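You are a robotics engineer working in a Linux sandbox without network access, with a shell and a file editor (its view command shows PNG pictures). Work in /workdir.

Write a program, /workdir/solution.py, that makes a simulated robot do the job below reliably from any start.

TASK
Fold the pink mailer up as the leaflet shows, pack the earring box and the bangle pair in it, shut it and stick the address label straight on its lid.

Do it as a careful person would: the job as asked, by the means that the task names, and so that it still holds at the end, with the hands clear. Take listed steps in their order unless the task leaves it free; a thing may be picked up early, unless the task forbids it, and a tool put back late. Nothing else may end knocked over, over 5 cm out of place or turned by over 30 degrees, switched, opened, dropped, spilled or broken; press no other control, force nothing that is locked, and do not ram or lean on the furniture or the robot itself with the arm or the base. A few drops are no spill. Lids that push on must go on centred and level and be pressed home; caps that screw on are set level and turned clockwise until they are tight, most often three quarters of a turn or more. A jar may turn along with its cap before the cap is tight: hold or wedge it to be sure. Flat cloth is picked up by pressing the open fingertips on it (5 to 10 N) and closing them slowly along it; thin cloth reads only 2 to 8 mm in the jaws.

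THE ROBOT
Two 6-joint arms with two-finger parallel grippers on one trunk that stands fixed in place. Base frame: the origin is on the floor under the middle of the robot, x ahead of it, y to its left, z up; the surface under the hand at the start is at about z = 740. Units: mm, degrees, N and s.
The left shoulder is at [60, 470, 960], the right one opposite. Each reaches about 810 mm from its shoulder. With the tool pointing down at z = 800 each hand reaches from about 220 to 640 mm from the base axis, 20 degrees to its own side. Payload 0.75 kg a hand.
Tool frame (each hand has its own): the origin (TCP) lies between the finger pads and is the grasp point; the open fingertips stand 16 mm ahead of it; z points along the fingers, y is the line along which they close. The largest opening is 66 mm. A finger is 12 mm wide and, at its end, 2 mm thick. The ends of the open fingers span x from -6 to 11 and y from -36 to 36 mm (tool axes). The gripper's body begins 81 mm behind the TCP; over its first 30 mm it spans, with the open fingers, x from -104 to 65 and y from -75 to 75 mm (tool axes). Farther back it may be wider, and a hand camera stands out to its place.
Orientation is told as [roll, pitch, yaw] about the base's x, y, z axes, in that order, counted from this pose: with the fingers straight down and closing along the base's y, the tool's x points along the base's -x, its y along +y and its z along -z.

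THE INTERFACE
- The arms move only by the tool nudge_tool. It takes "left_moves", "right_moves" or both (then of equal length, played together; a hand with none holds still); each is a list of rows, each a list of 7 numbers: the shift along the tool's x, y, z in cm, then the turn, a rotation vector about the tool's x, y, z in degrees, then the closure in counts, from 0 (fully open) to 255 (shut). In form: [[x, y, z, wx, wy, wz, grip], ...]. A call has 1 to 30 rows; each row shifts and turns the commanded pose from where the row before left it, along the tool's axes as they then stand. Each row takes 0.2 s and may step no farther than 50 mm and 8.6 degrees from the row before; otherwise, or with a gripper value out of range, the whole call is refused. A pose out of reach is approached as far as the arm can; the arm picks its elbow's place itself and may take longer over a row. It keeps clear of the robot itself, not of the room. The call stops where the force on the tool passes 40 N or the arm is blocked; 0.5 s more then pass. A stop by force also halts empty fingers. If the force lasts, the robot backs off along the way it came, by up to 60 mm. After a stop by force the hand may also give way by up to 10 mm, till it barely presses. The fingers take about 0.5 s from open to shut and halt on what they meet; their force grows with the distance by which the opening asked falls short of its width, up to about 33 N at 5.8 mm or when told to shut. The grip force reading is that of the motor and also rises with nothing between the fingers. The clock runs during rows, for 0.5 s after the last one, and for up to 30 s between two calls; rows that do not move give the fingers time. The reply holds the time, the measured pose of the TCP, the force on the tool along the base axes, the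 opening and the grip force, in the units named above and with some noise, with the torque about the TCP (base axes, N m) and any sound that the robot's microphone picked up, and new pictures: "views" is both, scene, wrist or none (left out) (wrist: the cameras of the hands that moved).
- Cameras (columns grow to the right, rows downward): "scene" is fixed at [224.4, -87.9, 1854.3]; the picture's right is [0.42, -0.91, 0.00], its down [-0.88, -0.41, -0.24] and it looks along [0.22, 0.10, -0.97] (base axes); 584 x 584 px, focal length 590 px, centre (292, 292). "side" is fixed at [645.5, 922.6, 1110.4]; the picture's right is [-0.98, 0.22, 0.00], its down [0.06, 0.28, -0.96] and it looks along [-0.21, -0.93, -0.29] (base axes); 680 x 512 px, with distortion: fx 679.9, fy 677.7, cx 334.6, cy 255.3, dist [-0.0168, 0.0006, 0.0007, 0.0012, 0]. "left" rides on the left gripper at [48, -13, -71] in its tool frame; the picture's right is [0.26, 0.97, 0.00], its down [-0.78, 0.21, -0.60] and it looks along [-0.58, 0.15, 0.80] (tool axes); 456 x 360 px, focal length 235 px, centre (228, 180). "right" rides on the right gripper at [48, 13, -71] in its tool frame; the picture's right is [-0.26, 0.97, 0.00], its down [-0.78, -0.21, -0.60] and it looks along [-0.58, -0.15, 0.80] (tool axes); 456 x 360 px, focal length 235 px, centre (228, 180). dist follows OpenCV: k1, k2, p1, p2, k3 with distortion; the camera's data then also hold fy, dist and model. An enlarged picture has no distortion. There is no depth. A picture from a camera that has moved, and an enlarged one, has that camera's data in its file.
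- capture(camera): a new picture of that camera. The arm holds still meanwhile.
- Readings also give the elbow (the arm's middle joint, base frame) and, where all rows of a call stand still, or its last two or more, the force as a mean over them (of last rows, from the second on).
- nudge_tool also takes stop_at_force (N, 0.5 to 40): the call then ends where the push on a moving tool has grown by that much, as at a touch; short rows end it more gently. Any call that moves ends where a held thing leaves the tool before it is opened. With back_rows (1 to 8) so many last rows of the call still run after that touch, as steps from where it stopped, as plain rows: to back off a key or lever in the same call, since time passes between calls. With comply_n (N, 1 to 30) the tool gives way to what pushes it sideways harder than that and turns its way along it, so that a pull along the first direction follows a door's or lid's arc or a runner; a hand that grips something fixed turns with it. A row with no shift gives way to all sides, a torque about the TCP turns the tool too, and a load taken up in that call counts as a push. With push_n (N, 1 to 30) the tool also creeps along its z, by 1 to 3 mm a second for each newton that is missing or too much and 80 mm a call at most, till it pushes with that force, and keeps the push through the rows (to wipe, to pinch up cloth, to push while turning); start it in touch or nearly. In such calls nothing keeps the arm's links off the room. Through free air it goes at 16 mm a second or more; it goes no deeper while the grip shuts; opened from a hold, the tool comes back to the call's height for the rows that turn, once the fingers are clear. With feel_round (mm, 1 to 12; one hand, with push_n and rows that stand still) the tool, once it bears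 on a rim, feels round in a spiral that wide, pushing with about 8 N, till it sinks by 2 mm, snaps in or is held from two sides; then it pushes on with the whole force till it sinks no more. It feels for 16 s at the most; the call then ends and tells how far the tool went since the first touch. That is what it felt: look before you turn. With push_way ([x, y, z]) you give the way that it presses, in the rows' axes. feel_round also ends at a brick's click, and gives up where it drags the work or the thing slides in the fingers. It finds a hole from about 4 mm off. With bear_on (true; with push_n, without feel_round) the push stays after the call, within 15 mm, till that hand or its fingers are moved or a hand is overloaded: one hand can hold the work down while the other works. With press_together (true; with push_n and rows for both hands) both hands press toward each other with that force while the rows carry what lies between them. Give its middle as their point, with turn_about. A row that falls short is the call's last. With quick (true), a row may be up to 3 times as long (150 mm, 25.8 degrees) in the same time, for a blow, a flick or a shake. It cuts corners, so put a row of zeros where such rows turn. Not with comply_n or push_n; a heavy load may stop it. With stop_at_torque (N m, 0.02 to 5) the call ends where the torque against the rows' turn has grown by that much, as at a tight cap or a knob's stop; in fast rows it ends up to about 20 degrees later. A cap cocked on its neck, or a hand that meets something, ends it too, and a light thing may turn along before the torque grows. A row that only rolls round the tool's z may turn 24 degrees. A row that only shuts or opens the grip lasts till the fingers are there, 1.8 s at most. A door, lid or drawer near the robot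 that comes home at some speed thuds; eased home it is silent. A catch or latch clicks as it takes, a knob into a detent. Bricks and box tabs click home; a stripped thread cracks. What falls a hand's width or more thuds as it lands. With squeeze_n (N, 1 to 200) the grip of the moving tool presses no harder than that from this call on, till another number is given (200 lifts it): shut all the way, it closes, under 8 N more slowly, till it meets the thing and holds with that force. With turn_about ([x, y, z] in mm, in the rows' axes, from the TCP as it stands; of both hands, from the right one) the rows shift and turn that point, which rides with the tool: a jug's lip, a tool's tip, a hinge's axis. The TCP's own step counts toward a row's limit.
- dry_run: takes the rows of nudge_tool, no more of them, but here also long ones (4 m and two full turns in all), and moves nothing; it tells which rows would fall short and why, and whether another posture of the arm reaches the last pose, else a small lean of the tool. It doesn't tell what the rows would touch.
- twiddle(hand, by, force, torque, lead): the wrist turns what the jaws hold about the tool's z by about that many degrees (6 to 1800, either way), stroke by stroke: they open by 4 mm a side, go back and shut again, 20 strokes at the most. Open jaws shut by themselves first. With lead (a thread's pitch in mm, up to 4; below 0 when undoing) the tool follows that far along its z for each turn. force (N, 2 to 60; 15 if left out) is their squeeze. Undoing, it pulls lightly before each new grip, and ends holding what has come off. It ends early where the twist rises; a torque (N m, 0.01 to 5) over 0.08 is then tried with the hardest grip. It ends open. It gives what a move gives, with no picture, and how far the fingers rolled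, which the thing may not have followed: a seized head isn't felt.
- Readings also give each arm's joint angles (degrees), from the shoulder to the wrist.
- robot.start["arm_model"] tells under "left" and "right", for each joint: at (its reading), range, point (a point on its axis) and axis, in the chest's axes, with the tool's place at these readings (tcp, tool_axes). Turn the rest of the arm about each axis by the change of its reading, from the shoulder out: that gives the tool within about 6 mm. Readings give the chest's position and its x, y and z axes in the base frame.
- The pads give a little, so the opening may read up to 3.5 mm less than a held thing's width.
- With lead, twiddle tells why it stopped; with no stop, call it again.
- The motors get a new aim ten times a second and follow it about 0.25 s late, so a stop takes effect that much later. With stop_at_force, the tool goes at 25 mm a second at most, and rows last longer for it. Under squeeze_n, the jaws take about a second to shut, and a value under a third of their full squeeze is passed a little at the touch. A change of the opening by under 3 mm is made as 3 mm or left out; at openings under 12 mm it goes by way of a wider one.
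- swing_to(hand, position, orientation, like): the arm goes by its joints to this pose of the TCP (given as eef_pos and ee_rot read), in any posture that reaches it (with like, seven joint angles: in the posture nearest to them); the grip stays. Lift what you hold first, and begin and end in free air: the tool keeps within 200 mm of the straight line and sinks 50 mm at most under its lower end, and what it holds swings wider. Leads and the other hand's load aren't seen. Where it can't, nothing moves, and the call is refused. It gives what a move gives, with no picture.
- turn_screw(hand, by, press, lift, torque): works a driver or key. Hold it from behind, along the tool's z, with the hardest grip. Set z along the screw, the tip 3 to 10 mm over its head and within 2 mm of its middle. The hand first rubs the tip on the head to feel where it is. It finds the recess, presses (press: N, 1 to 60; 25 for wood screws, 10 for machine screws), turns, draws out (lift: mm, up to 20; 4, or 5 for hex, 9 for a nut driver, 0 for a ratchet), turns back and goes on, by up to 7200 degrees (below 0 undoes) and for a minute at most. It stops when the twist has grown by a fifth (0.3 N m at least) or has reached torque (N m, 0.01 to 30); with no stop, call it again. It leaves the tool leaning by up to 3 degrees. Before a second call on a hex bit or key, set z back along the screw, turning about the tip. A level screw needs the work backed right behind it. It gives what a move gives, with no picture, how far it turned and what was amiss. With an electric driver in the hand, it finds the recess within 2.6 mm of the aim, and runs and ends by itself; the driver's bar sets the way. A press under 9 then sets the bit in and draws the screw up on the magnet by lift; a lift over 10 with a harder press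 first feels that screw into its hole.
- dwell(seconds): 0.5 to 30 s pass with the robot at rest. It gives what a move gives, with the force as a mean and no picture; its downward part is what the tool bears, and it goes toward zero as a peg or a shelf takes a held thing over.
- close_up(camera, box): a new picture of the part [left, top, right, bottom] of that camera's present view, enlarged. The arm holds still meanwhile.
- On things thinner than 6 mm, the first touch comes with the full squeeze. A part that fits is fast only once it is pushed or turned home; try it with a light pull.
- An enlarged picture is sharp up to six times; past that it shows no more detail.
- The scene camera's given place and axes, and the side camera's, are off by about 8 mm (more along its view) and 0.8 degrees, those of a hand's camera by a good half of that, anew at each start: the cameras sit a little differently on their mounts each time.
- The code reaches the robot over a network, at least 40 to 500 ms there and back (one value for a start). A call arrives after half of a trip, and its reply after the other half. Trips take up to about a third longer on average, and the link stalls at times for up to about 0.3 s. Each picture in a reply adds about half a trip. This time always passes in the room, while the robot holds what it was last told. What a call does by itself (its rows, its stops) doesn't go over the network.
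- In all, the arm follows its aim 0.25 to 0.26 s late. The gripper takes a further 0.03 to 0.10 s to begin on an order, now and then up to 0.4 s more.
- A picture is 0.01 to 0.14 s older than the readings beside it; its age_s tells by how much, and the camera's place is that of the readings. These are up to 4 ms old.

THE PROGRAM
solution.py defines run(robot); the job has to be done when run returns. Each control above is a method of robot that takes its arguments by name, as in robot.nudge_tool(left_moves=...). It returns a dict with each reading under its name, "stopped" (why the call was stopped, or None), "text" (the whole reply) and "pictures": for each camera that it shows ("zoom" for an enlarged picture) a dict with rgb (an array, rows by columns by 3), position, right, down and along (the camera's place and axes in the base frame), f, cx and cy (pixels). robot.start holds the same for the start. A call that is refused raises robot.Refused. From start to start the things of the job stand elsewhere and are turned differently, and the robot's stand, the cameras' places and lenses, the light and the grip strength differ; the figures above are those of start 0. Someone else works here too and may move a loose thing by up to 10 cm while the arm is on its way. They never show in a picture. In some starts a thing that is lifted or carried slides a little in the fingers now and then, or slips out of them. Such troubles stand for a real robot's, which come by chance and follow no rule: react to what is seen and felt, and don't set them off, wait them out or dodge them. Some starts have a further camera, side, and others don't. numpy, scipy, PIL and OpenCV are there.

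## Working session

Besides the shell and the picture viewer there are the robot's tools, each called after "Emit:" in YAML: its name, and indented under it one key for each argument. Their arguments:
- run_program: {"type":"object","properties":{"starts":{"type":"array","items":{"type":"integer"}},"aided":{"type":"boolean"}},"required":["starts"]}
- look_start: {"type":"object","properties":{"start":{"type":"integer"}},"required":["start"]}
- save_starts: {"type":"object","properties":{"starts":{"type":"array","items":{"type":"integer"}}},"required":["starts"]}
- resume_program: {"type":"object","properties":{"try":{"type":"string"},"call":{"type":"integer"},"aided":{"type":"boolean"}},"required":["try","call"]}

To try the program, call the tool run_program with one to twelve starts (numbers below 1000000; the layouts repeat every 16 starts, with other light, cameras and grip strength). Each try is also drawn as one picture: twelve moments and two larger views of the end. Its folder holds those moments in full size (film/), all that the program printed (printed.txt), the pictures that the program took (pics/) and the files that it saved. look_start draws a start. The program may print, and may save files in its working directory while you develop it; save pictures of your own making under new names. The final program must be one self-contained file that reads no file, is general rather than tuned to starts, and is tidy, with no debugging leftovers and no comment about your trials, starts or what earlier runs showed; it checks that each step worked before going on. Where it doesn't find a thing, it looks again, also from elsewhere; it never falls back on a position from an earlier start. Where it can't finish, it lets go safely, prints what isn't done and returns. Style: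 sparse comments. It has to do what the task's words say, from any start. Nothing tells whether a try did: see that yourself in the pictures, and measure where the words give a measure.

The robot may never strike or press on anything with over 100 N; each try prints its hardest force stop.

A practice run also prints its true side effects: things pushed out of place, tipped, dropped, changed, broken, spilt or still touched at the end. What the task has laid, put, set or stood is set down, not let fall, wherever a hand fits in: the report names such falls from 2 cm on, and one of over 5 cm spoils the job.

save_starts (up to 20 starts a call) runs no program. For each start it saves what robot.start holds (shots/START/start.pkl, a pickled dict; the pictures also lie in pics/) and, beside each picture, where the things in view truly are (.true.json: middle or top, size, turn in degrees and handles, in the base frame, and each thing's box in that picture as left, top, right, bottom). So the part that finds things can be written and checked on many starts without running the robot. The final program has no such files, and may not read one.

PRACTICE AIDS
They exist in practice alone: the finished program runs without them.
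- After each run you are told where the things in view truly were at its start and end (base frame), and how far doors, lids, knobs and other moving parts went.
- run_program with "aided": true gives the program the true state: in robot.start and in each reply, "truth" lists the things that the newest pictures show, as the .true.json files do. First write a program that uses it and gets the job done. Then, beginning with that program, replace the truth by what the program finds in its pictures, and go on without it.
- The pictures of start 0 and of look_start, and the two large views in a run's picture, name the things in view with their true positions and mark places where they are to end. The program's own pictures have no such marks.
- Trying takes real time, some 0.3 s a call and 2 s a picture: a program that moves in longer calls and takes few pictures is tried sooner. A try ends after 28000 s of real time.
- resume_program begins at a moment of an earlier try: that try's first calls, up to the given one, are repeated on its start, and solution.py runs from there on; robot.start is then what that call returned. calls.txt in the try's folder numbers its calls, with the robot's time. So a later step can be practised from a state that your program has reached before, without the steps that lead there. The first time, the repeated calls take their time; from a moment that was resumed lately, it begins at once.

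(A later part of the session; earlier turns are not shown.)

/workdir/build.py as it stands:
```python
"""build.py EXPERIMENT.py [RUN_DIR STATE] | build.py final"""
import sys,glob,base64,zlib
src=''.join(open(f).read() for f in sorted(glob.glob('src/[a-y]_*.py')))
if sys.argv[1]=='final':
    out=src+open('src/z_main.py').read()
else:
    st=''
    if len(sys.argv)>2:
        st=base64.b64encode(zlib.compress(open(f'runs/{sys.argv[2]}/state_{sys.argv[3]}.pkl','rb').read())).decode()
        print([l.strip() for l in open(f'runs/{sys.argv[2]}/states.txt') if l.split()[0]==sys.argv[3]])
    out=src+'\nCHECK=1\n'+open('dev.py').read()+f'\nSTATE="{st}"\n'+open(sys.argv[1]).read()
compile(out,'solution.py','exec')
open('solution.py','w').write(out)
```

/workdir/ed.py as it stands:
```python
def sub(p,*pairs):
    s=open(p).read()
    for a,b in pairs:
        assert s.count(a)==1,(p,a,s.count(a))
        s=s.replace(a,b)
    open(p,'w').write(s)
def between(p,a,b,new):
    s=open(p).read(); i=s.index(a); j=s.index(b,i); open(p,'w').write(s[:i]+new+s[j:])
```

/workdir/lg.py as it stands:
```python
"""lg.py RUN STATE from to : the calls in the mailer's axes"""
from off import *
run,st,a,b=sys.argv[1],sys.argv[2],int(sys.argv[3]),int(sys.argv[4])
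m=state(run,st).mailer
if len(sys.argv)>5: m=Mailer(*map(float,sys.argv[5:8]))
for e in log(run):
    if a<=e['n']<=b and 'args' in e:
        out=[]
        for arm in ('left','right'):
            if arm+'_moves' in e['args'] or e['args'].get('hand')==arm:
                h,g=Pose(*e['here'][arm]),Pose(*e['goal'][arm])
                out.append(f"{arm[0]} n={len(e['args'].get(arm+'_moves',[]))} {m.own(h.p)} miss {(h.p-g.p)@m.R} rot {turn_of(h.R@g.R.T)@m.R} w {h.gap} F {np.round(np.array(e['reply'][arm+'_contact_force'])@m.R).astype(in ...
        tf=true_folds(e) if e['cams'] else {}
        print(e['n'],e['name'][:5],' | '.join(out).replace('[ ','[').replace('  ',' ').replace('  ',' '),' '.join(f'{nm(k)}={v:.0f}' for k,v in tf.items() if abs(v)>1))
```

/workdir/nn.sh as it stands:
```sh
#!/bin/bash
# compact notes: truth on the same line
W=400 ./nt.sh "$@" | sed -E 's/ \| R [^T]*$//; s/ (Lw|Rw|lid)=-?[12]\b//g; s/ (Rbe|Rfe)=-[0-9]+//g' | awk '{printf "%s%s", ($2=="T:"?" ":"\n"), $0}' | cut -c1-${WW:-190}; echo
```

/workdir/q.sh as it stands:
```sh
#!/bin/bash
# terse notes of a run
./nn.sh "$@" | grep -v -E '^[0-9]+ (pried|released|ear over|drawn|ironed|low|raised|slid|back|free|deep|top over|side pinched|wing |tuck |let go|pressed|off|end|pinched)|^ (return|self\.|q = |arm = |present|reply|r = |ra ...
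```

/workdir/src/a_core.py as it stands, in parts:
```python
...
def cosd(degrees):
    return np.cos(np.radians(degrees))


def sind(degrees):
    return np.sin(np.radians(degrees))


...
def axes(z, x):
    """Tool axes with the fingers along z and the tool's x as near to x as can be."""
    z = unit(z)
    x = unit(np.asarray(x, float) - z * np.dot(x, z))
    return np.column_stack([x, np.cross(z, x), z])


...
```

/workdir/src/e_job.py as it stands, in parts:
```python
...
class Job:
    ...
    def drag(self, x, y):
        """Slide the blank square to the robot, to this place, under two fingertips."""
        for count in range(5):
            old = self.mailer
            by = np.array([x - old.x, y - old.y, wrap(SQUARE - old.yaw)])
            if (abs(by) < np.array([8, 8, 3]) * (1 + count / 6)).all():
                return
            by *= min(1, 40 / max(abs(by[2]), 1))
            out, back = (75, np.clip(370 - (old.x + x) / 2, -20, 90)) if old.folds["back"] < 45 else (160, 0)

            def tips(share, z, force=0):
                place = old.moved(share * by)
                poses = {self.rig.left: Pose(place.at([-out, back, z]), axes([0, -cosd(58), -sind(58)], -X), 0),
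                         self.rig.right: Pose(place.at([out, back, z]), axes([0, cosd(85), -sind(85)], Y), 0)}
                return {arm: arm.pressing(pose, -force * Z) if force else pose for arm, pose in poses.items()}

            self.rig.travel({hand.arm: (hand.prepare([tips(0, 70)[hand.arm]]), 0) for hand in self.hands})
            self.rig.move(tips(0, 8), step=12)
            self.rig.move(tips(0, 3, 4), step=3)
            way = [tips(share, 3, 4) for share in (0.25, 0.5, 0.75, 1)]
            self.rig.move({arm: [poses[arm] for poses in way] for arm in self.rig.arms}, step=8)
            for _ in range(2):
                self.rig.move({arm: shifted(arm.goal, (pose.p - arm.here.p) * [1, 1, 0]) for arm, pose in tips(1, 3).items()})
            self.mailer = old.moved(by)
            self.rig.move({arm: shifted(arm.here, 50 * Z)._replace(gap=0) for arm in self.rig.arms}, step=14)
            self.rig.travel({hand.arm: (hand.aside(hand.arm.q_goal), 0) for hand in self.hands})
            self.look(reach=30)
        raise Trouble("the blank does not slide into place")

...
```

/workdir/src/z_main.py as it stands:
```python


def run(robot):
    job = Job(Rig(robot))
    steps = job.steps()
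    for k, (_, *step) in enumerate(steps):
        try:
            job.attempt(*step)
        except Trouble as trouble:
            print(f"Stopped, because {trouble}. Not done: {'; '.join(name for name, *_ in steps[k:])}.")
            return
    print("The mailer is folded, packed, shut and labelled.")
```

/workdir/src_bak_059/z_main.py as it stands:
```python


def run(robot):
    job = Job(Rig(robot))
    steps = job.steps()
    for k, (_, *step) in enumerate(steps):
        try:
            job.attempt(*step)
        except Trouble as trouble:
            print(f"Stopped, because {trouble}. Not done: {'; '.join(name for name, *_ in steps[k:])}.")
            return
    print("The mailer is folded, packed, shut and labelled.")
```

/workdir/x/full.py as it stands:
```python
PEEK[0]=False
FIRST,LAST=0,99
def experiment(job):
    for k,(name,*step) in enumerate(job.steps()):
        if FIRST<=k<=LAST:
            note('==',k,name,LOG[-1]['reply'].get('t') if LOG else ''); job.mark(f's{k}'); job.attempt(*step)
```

Emit:
resume_program:
  try: "060_start2"
  call: 343
  aided: true

```text
start 2: the program ran to its end; ended at 753 s after 18 calls; force stops 0; side effects: none; picture: runs/061_start2/film.png
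truly, at the start (base frame, mm): pink mailer middle [357.0, 43.0, 741.0], turned -62.0 degrees; earring box middle [422.0, 333.0, 760.0], turned 138.0 degrees; pink mailer inside top [361.0, 45.0, 743.0], turned -62.0 degrees; bangle pair middle [500.0, 403.0, 761.0], turned 132.0 degrees; address label middle [389.0, -361.0, 815.0], turned -53.0 degrees; order board middle [463.0, 369.0, 745.0], turned 132.0 degrees; pink mailer left lid wing middle [458.0, 204.0, 741.0], turned to 0.0 degrees (shut 90.0, open 0.0); pink mailer front wall middle [285.0, 4.0, 741.0], turned to 0.0 degrees (shut 90.0, open 0.0); pink mailer right front ear middle [334.0, -86.0, 741.0], turned to -0.0 degrees (shut 90.0, open 0.0); pink mailer left back ear middle [381.0, 172.0, 741.0], turned to 0.0 degrees (shut 90.0, open 0.0); pink mailer right outer wall middle [412.0, -58.0, 741.0], turned to -0.0 degrees (shut 90.0, open 0.0); pink mailer left front ear middle [237.0, 95.0, 741.0], turned to -0.0 degrees (shut 90.0, open 0.0); pink mailer right wall top middle [428.0, -89.0, 741.0], turned to -0.0 degrees (shut 90.0, open 0.0); pink mailer left inner wall middle [271.0, 205.0, 741.0], turned to -0.0 degrees (shut 90.0, open 0.0); pink mailer tuck flap middle [571.0, 157.0, 741.0], turned to -0.0 degrees (shut 90.0, open 0.0); pink mailer left wall top middle [287.0, 175.0, 741.0], turned to -0.0 degrees (shut 90.0, open 0.0)
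truly, at the end (base frame, mm): pink mailer middle [392.0, 10.0, 110.0], turned -120.0 degrees; earring box middle [367.0, 38.0, 749.0], turned 9.0 degrees; bangle pair middle [361.0, 106.0, 750.0], turned 85.0 degrees; address label middle [394.0, -378.0, 815.0], turned -52.0 degrees; label feeder middle [432.0, -349.0, 777.0], turned -52.0 degrees; order board middle [463.0, 369.0, 745.0], turned 132.0 degrees
truly, parts that move: pink mailer left lid wing turns from 90 (shut) to 0 (open) degrees: 0 at the start, 0 to 71.3 on the way, 26 at the end; pink mailer front wall turns from 90 (shut) to 0 (open) degrees: 0 at the start, -0.7 to 0.3 on the way, -0.5 at the end; pink mailer right front ear turns from 90 (shut) to 0 (open) degrees: -0 at the start, -0 to 1.4 on the way, 1.2 at the end; pink mailer left back ear turns from 90 (shut) to 0 (open) degrees: 0 at the start, -38.7 to 45.3 on the way, 1.4 at the end; pink mailer right outer wall turns from 90 (shut) to 0 (open) degrees: -0 at the start, -5.6 to 5.6 on the way, 0.3 at the end; pink mailer left front ear turns from 90 (shut) to 0 (open) degrees: -0 at the start, -1.2 to 27.7 on the way, 19.2 at the end; pink mailer right wall top turns from 90 (shut) to 0 (open) degrees: -0 at the start, -0.4 to 1.6 on the way, -0.1 at the end; pink mailer left inner wall turns from 90 (shut) to 0 (open) degrees: -0 at the start, -1.3 to 1.1 on the way, 0.8 at the end
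Traceback (most recent call last):
  File "solution.py", line 1886, in run
    experiment(job)
    ~~~~~~~~~~^^^^^
  File "solution.py", line 1957, in experiment
    note('==',k,name); job.mark(f's{k}'); job.attempt(*step)
                                          ~~~~~~~~~~~^^^^^^^
  File "solution.py", line 1302, in attempt
    return step(*arguments)
  File "solution.py", line 1626, in fold_right_wing
    self.look(spans)
    ~~~~~~~~~^^^^^^^
  File "solution.py", line 1349, in look
    raise Trouble("the mailer is not to be seen")
<run_path>.Trouble: the mailer is not to be seen
```

```bash
cd /workdir; ./q.sh 060_start2 0 135; ls runs/061_start2 runs/061_start2/film; diff <(head -343 runs/060_start2/calls.txt) <(head -343 runs/061_start2/calls.txt) | head -12
```

```text
0 == 0 find the things 
55 survey [([-1.2, -0.4, 0.1, 4.2, -2.6, 2.6]), ([-1.3, -0.6, 1.1, 1.8, -1.6, -0.1])] [('earring box', ([436.5, 327.8, 751. ]), 48), ('bangle pair', ([515.4, 397. , 751. 
56 look 367 40 -62.7 s=0.88
56 == 1 fold the back wall up None
57 look 367 40 -62.7 s=0.90 B=-0 Rbe=0 Lbe=-1
70 look 341 -14 -70.4 s=0.87
79 look 326 -23 -77.2 s=0.88
88 look 313 -25 -81.5 s=0.87
97 look 307 -20 -87.0 s=0.83
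123 look 311 -22 -88.6 s=0.88 B=87 Lbe=-11 T: Lbe=-11 Rfe=1 
123 == 2 fold the front wall up None
124 look 311 -22 -88.6 s=0.87 B=87 F=5 Rfe=4 Lfe=-3 T: Lbe=-11 Rfe=1 
134 look 360 -20 -88.7 s=0.88 B=86 T: Lbe=-11 
runs/061_start2:
calls.txt
film
film.png
log.pkl
notes.txt
pics
printed.txt
solution.py
state_end.pkl
state_s7.pkl
states.txt

runs/061_start2/film:
00_0s.png
01_30s.png
02_72s.png
03_98s.png
04_141s.png
05_181s.png
06_259s.png
07_341s.png
08_484s.png
09_602s.png
10_745s.png
11_753s.png
111,343c111,343
< 111 179.3 s nudge_tool
< 112 180.4 s nudge_tool
< 113 183.6 s nudge_tool
< 114 187.4 s nudge_tool
< 115 191.0 s nudge_tool
< 116 206.6 s dwell
< 117 210.0 s nudge_tool
< 118 211.0 s nudge_tool
< 119 212.8 s nudge_tool
< 120 215.1 s nudge_tool
< 121 217.1 s nudge_tool
```

View /workdir/runs/061_start2/film.png

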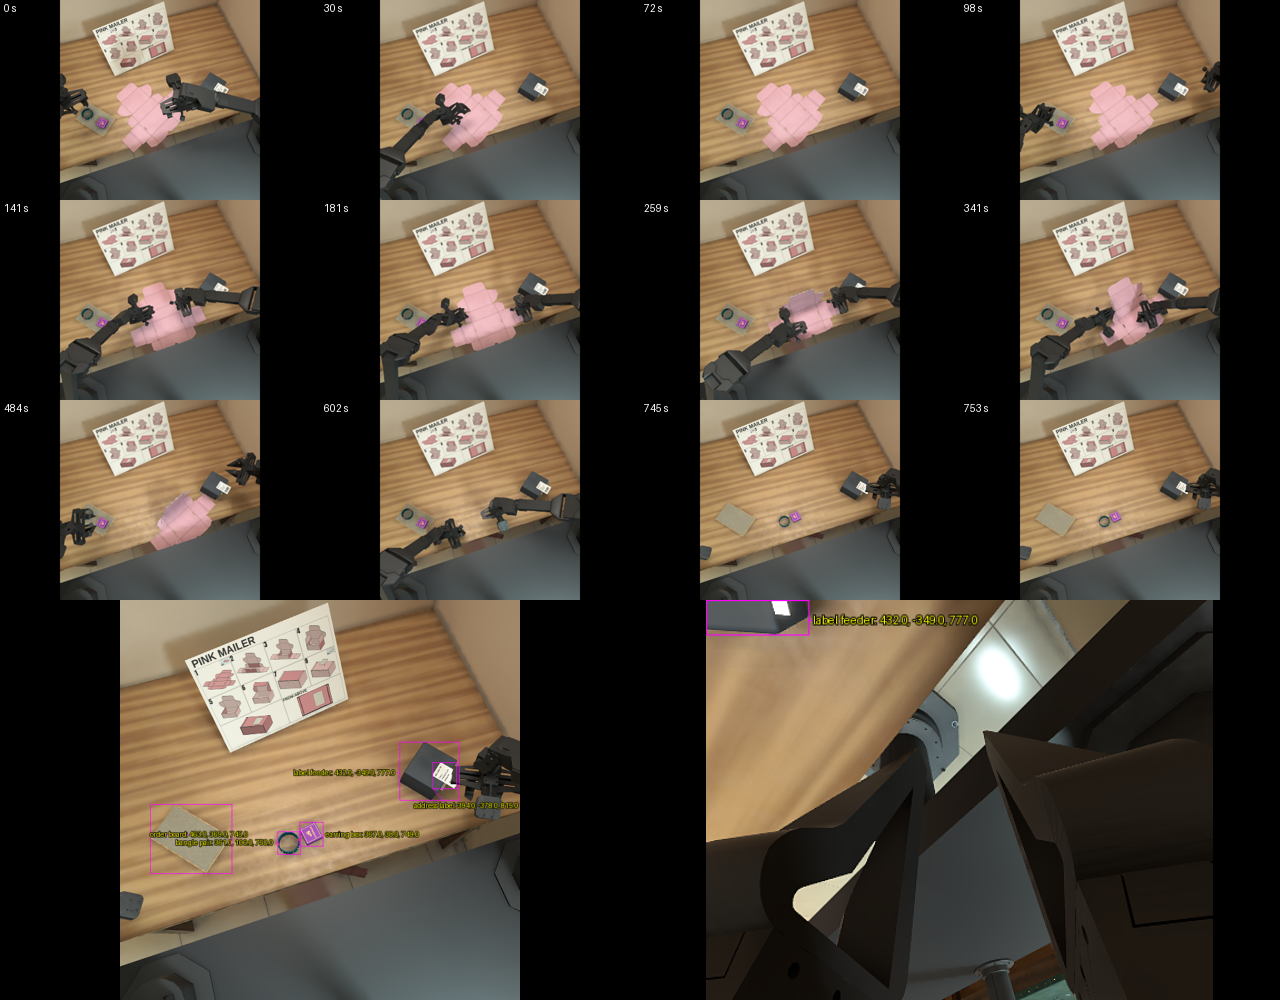

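```bash
cd /workdir && python3 lg.py 060_start2 s1 58 88 0 0 0 | cut -c1-230 | sed -E 's/ rot \[[^]]*\]//g; s/ w [0-9.]+//g'; for r in 060_start9 060_start15 060_start60 057_start3 058_start37; do echo $r; ./q.sh $r 50 150 | grep -E "look|==" | cut -c1-32 | tr '\n' '|'; echo; done
```

```text
58 nudge r n=6 [232.8 -415. 190.9] miss [-1.2 -0.4 -0.1] F [1 -1 0] 
59 nudge r n=21 [269. -386.3 172.9] miss [-3.7 -0. -4. ] F [1 1 0] 
60 nudge l n=14 [364. 121.4 69.1] miss [1. -1.1 -0.9] F [-2 1 1] | r n=14 [430.5 -9.3 69.6] miss [-1.4 1.4 -0.4] F [-4 -4 0] 
61 nudge l n=6 [363.3 120.8 9. ] miss [0.3 -1.8 1. ] F [-1 0 1] | r n=6 [428.7 -11.4 8.3] miss [-3.1 -0.7 0.3] F [-1 -2 2] 
62 nudge l n=5 [364.1 121.5 5.6] miss [3.7 -3.5 7.3] F [-2 4 12] | r n=5 [428.9 -11.2 4.3] miss [-0.3 2.8 9. ] F [-2 -3 12] 
63 nudge l n=16 [355.2 62.1 5.8] miss [19.1 4. 8.4] F [0 7 12] | r n=16 [342.5 -95.4 4.3] miss [6. 2.6 6.1] F [3 1 4] 
64 nudge l n=4 [334.4 53.4 6. ] miss [14.7 2.4 8.7] F [5 1 5] | r n=4 [340. -97.3 4.4] miss [7.2 0.3 6.3] F [2 0 3] 
65 nudge l n=1 [332.8 51.6 6. ] miss [8.7 -1. 8.6] F [-2 5 10] | r n=1 [339. -96.2 4.7] miss [7.4 -0.9 6.5] F [-1 -4 4] 
66 nudge l n=5 [333.3 50.7 55.5] miss [0.5 -0.9 -0.5] F [0 0 -2] | r n=5 [340.1 -96.2 54.1] miss [1.2 -0.1 -0.6] F [-1 0 -2] 
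67 nudge l n=13 [437.1 295.5 246.9] miss [0.8 -0.6 0.9] F [4 -1 1] | r n=13 [363.7 -430.6 175.1] miss [-0.6 -1.6 -3. ] F [2 1 0] 
68 close  
69 captu  
70 close  
71 nudge l n=13 [360.8 72.4 68.6] miss [0.7 0.5 -1.4] F [-2 1 1] | r n=13 [407.6 -67.8 68.7] miss [-2.6 1.6 -1.3] F [-2 -1 1] 
72 nudge l n=6 [360.2 72. 6.3] miss [0.2 0. -1.7] F [-2 2 1] | r n=6 [408.6 -66.7 7.1] miss [-1.6 2.6 -0.9] F [0 0 1] 
73 nudge l n=4 [361.8 70.5 5.6] miss [4.6 -4.4 8.2] F [-2 4 16] | r n=4 [408.3 -66.7 4.2] miss [0.8 5.8 7.5] F [0 0 10] 
74 nudge l n=8 [362.7 60.3 6.1] miss [13.3 2.3 8.9] F [0 5 10] | r n=8 [356.5 -95.6 4.4] miss [6.7 2.4 6.4] F [4 4 1] 
75 nudge l n=3 [355. 55.5 6.2] miss [16.2 2.7 9. ] F [4 2 3] | r n=3 [353.5 -97.7 4.4] miss [8.1 -0.3 6.4] F [4 1 2] 
76 nudge l n=1 [352.3 55.1 5.8] miss [16.3 2.9 8.6] F [5 0 3] | r n=1 [353.3 -96.8 4.6] miss [9.2 -2.1 6.7] F [0 -5 6] 
77 nudge l n=5 [353. 52. 56.1] miss [0.8 -3.2 0.3] F [0 0 -3] | r n=5 [355.2 -97.3 55.8] miss [1.9 -0.5 1.2] F [0 0 -1] 
78 nudge l n=13 [432.6 294.5 242.8] miss [-0.8 -1.5 -1. ] F [3 -1 0] | r n=13 [359.8 -428.6 177.3] miss [0.4 0.1 0.3] F [2 0 -1] 
79 close  
80 nudge l n=13 [364.5 62.3 68.6] miss [1.9 0.2 -1.4] F [-3 2 0] | r n=13 [394.4 -81.2 68.4] miss [-1.4 2.9 -1.6] F [-2 -2 1] 
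81 nudge l n=6 [364.1 62.4 7.7] miss [1.5 0.3 -0.3] F [-1 2 1] | r n=6 [391. -83.4 6. ] miss [-4.8 0.8 -2. ] F [-2 0 2] 
82 nudge l n=4 [365. 61.9 5.7] miss [5.2 -3.2 8.5] F [-3 7 14] | r n=4 [391.7 -82.5 3.9] miss [-1.4 4.6 6.7] F [-1 -1 8] 
83 nudge l n=8 [365.8 56.7 5.8] miss [9.1 -1.4 8.7] F [-3 5 13] | r n=8 [364.7 -95.9 4.5] miss [7.7 2.1 6.6] F [4 2 3] 
84 nudge l n=2 [364.7 56. 5.6] miss [14.3 -0.4 8.5] F [3 -1 4] | r n=2 [360.4 -96.9 4.3] miss [8.7 0.2 6.4] F [4 1 4] 
85 nudge l n=2 [359.7 56.6 5.9] miss [14.6 1.2 8.9] F [4 -1 4] | r n=2 [357.7 -95.1 4.6] miss [6.9 0.1 6.7] F [0 -3 3] 
86 nudge l n=5 [360.1 55.2 55.5] miss [0.4 -1.3 -0.5] F [0 0 -2] | r n=5 [357.6 -95.4 53. ] miss [-0.1 -0.3 -1.6] F [0 1 -2] 
87 nudge l n=13 [429.9 293.8 241.4] miss [0.8 -0.9 -0.3] F [2 -1 0] | r n=13 [357.5 -430. 175.5] miss [-1.5 -1.5 -1.5] F [2 0 -1] 
88 close  
060_start9
56 look 276 79 -93.3 s=0.77|56 == 1 fold the back wall up No|57 look 276 79 -93.3 s=0.75 B=0 |68 look 308 -14 -90.9 s=0.83|96 look 310 -14 -91.7 s=0.87 B=8|96 == 2 fold the front wall up N|97 look 310 -14 -91.7 s=0.88 B=8|107 look 360 -18 -89.2 s=0.90 B=|134 look 366 -21 -91.2 s=0.93 B=|134 == 3 lock the left side wall|135 look 366 -21 -91.2 s=0.93 B=|142 look 365 -21 -91.4 s=0.92 B=|
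060_start15
53 look 375 -139 -109.1 s=0.96|53 == 1 fold the back wall up No|54 look 375 -139 -109.1 s=0.95 B|67 look 329 -96 -99.0 s=0.95|77 look 325 -90 -99.1 s=0.95|86 look 317 -90 -93.9 s=0.95|112 look 322 -91 -95.5 s=0.90 B=|112 == 2 fold the front wall up |113 look 322 -91 -95.5 s=0.90 B=|123 look 359 -139 -90.0 s=0.92 B|150 look 365 -140 -92.2 s=0.93 B|150 == 3 lock the left side wall|
060_start60
56 look 324 -97 -81.4 s=0.92|56 == 1 fold the back wall up No|57 look 324 -97 -81.4 s=0.93 B=-|68 look 313 -60 -85.7 s=0.93|77 look 308 -47 -87.9 s=0.93|104 look 310 -48 -88.0 s=0.91 B=|133 look 312 -49 -89.2 s=0.92 B=|133 == 2 fold the front wall up |134 look 312 -49 -89.2 s=0.92 B=|144 look 360 -40 -88.9 s=0.92 B=|
057_start3
56 look 356 33 -92.0 s=0.93|56 == 1 fold the back wall up No|57 look 356 33 -92.0 s=0.94 B=0|66 look 318 -11 -90.3 s=0.95|73 look 309 -16 -90.7 s=0.95|100 look 309 -17 -90.8 s=0.68 B=|102 == 2 fold the front wall up |103 look 308 -18 -90.9 s=0.65 F=|111 look 355 -22 -89.9 s=0.55 T:|136 look 357 -23 -90.3 s=0.47 T:|138 == 3 lock the left side wall|139 look 356 -24 -90.5 s=0.50 T:|146 look 360 -24 -90.3 s=0.81 B=|
058_start37
58 look 294 -0 -111.2 s=0.94|58 == 1 fold the back wall up No|59 look 294 -0 -111.1 s=0.94 B=-|70 look 304 23 -95.0 s=0.97|79 look 307 26 -91.6 s=0.97|104 look 304 27 -90.9 s=0.78 B=8|106 == 2 fold the front wall up |107 look 304 24 -91.2 s=0.60 F=0|117 look 356 22 -90.2 s=0.61 T: |141 look 355 20 -89.9 s=0.40 T: |143 == 3 lock the left side wall|145 look 355 19 -90.1 s=0.42 T: |
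```

```bash
cd /workdir && python3 - <<'EOF'
from ed import *
sub('src/e_job.py',('''(75, np.clip(370 - (old.x + x) / 2, -20, 90)) if old.folds["back"] < 45 else (160, 0)
''','''(104, 78) if old.folds["back"] < 45 else (160, 0)
'''),("axes([0, -cosd(58), -sind(58)], -X)","axes([0, -cosd(66), -sind(66)], -X)"))
EOF
sed -i 's/(15 if k==.lid. else 4.4)/(15 if k=="lid" or ph in ("s1","s2") and "drag" in str(WHERE[ph,k]) and "table" not in k else 4.4)/' t14.py; python3 t14.py | cut -c1-200 | grep -B1 "^  "
```

```text
0 [-20. -20. -20.  70.  70.  70. 102.] t=873 sw=12 [378.0, -346.0, 815.0] -68.0
    s2 right feeder 12 ['raise_wall:self.drag(x, self.lane(x, -20, 242, 234))', 'drag:self.rig.move({arm: shifted(arm.goal, (pose.p - arm.here.p) * [1, 1, 0]) for arm, pose in ']
1 [-20.  -8.  -8.  84.  84.  84. 124.] t=861 sw=14 [396.0, -325.0, 815.0] -67.0
    s1 right feeder 11 ['raise_wall:self.drag(x, self.lane(x, -20, 242, 234))', 'drag:self.rig.move({arm: [poses[arm] for poses in way] for arm in self.rig.arms}, step=8)']
    s2 right feeder 12 ['raise_wall:self.drag(x, self.lane(x, -20, 242, 234))', 'drag:self.rig.move({arm: [poses[arm] for poses in way] for arm in self.rig.arms}, step=8)']
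--
4 [-69. -66. -66.  29.  -6.  -6.  61.] t=889 sw=10 [310.0, -379.0, 815.0] -73.0
    s1 right feeder 11 ['raise_wall:self.drag(x, self.lane(x, -20, 242, 234))', 'drag:self.rig.move({arm: [poses[arm] for poses in way] for arm in self.rig.arms}, step=8)']
    s2 right label 12 ['raise_wall:self.drag(x, self.lane(x, -20, 242, 234))', 'drag:self.rig.move({arm: [poses[arm] for poses in way] for arm in self.rig.arms}, step=8)']
5 [ 17.  17.  17.  80.  80.  80. 133.] t=875 sw=15 [336.0, -276.0, 815.0] -105.0
    s1 right feeder 11 ['raise_wall:self.drag(x, self.lane(x, -20, 242, 234))', 'drag:self.rig.move({arm: [poses[arm] for poses in way] for arm in self.rig.arms}, step=8)']
    s1 right label 11 ['raise_wall:self.drag(x, self.lane(x, -20, 242, 234))', 'drag:self.rig.move({arm: [poses[arm] for poses in way] for arm in self.rig.arms}, step=8)']
    s2 right label 10 ['raise_wall:self.drag(x, self.lane(x, -20, 242, 234))', 'drag:self.rig.move({arm: shifted(arm.goal, (pose.p - arm.here.p) * [1, 1, 0]) for arm, pose in ']
    s10 plate right 3 ['lay_label:feeder = self.take_label()', 'take_label:hand.move(shifted(pinching(place, 0), place.R @ [0, -30, 30]), 3)']
6 [-42. -47. -47.  37.  25.  25.  69.] t=884 sw=10 [345.0, -370.0, 815.0] -74.0
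    s2 right feeder 12 ['raise_wall:self.drag(x, self.lane(x, -20, 242, 234))', 'drag:self.rig.move({arm: shifted(arm.goal, (pose.p - arm.here.p) * [1, 1, 0]) for arm, pose in ']
    s2 right label 11 ['raise_wall:self.drag(x, self.lane(x, -20, 242, 234))', 'drag:self.rig.move({arm: [poses[arm] for poses in way] for arm in self.rig.arms}, step=8)']
7 [-59. -57. -57.  39.  13.  13.  71.] t=891 sw=10 [379.0, -374.0, 815.0] -70.0
    s2 right feeder 12 ['raise_wall:self.drag(x, self.lane(x, -20, 242, 234))', 'drag:self.rig.move({arm: [poses[arm] for poses in way] for arm in self.rig.arms}, step=8)']
    s2 right label 11 ['raise_wall:self.drag(x, self.lane(x, -20, 242, 234))', 'drag:self.rig.move({arm: [poses[arm] for poses in way] for arm in self.rig.arms}, step=8)']
8 [-20. -20. -20.  64.  64.  64.  96.] t=865 sw=12 [365.0, -367.0, 815.0] -56.0
    s1 right feeder 11 ['raise_wall:self.drag(x, self.lane(x, -20, 242, 234))', 'drag:self.rig.move(tips(0, 3, 4), step=3)']
    s2 right feeder 12 ['raise_wall:self.drag(x, self.lane(x, -20, 242, 234))', 'drag:self.rig.move({arm: shifted(arm.goal, (pose.p - arm.here.p) * [1, 1, 0]) for arm, pose in ']
9 [-20. -20. -20.  62.  62.  62.  94.] t=871 sw=13 [372.0, -315.0, 815.0] -104.0
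    s1 right feeder 11 ['raise_wall:self.drag(x, self.lane(x, -20, 242, 234))', 'drag:self.rig.move({arm: [poses[arm] for poses in way] for arm in self.rig.arms}, step=8)']
    s2 right feeder 12 ['raise_wall:self.drag(x, self.lane(x, -20, 242, 234))', 'drag:self.rig.move({arm: shifted(arm.goal, (pose.p - arm.here.p) * [1, 1, 0]) for arm, pose in ']
    s2 right label 11 ['raise_wall:self.drag(x, self.lane(x, -20, 242, 234))', 'drag:self.rig.move({arm: shifted(arm.goal, (pose.p - arm.here.p) * [1, 1, 0]) for arm, pose in ']
--
11 [ 10.  26.  26.  80.  80.  80. 149.] t=872 sw=14 [362.0, -293.0, 815.0] -72.0
    s1 right feeder 10 ['raise_wall:self.drag(x, self.lane(x, -20, 242, 234))', 'drag:self.rig.move({arm: [poses[arm] for poses in way] for arm in self.rig.arms}, step=8)']
    s2 right feeder 11 ['raise_wall:self.drag(x, self.lane(x, -20, 242, 234))', 'drag:self.rig.move({arm: [poses[arm] for poses in way] for arm in self.rig.arms}, step=8)']
    s2 right label 10 ['raise_wall:self.drag(x, self.lane(x, -20, 242, 234))', 'drag:self.rig.move({arm: [poses[arm] for poses in way] for arm in self.rig.arms}, step=8)']
--
13 [-20. -20. -20.  63.  63.  63.  95.] t=870 sw=12 [345.0, -315.0, 815.0] -96.0
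    s1 right feeder 11 ['raise_wall:self.drag(x, self.lane(x, -20, 242, 234))', 'drag:self.rig.move({arm: [poses[arm] for poses in way] for arm in self.rig.arms}, step=8)']
    s2 right feeder 12 ['raise_wall:self.drag(x, self.lane(x, -20, 242, 234))', 'drag:self.rig.move({arm: shifted(arm.goal, (pose.p - arm.here.p) * [1, 1, 0]) for arm, pose in ']
    s2 right label 11 ['raise_wall:self.drag(x, self.lane(x, -20, 242, 234))', 'drag:self.rig.move({arm: shifted(arm.goal, (pose.p - arm.here.p) * [1, 1, 0]) for arm, pose in ']
14 [-20.  39.  39.  80.  80.  80. 155.] t=879 sw=15 [398.0, -256.0, 815.0] -89.0
    s1 right feeder 11 ['raise_wall:self.drag(x, self.lane(x, -20, 242, 234))', 'drag:self.rig.move({arm: [poses[arm] for poses in way] for arm in self.rig.arms}, step=8)']
    s1 right label 10 ['raise_wall:self.drag(x, self.lane(x, -20, 242, 234))', 'drag:self.rig.move({arm: [poses[arm] for poses in way] for arm in self.rig.arms}, step=8)']
    s2 right label 10 ['raise_wall:self.drag(x, self.lane(x, -20, 242, 234))', 'drag:self.rig.move({arm: [poses[arm] for poses in way] for arm in self.rig.arms}, step=8)']
```

```bash
cd /workdir && python3 build.py x/full.py
```

```text
(no output)
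```

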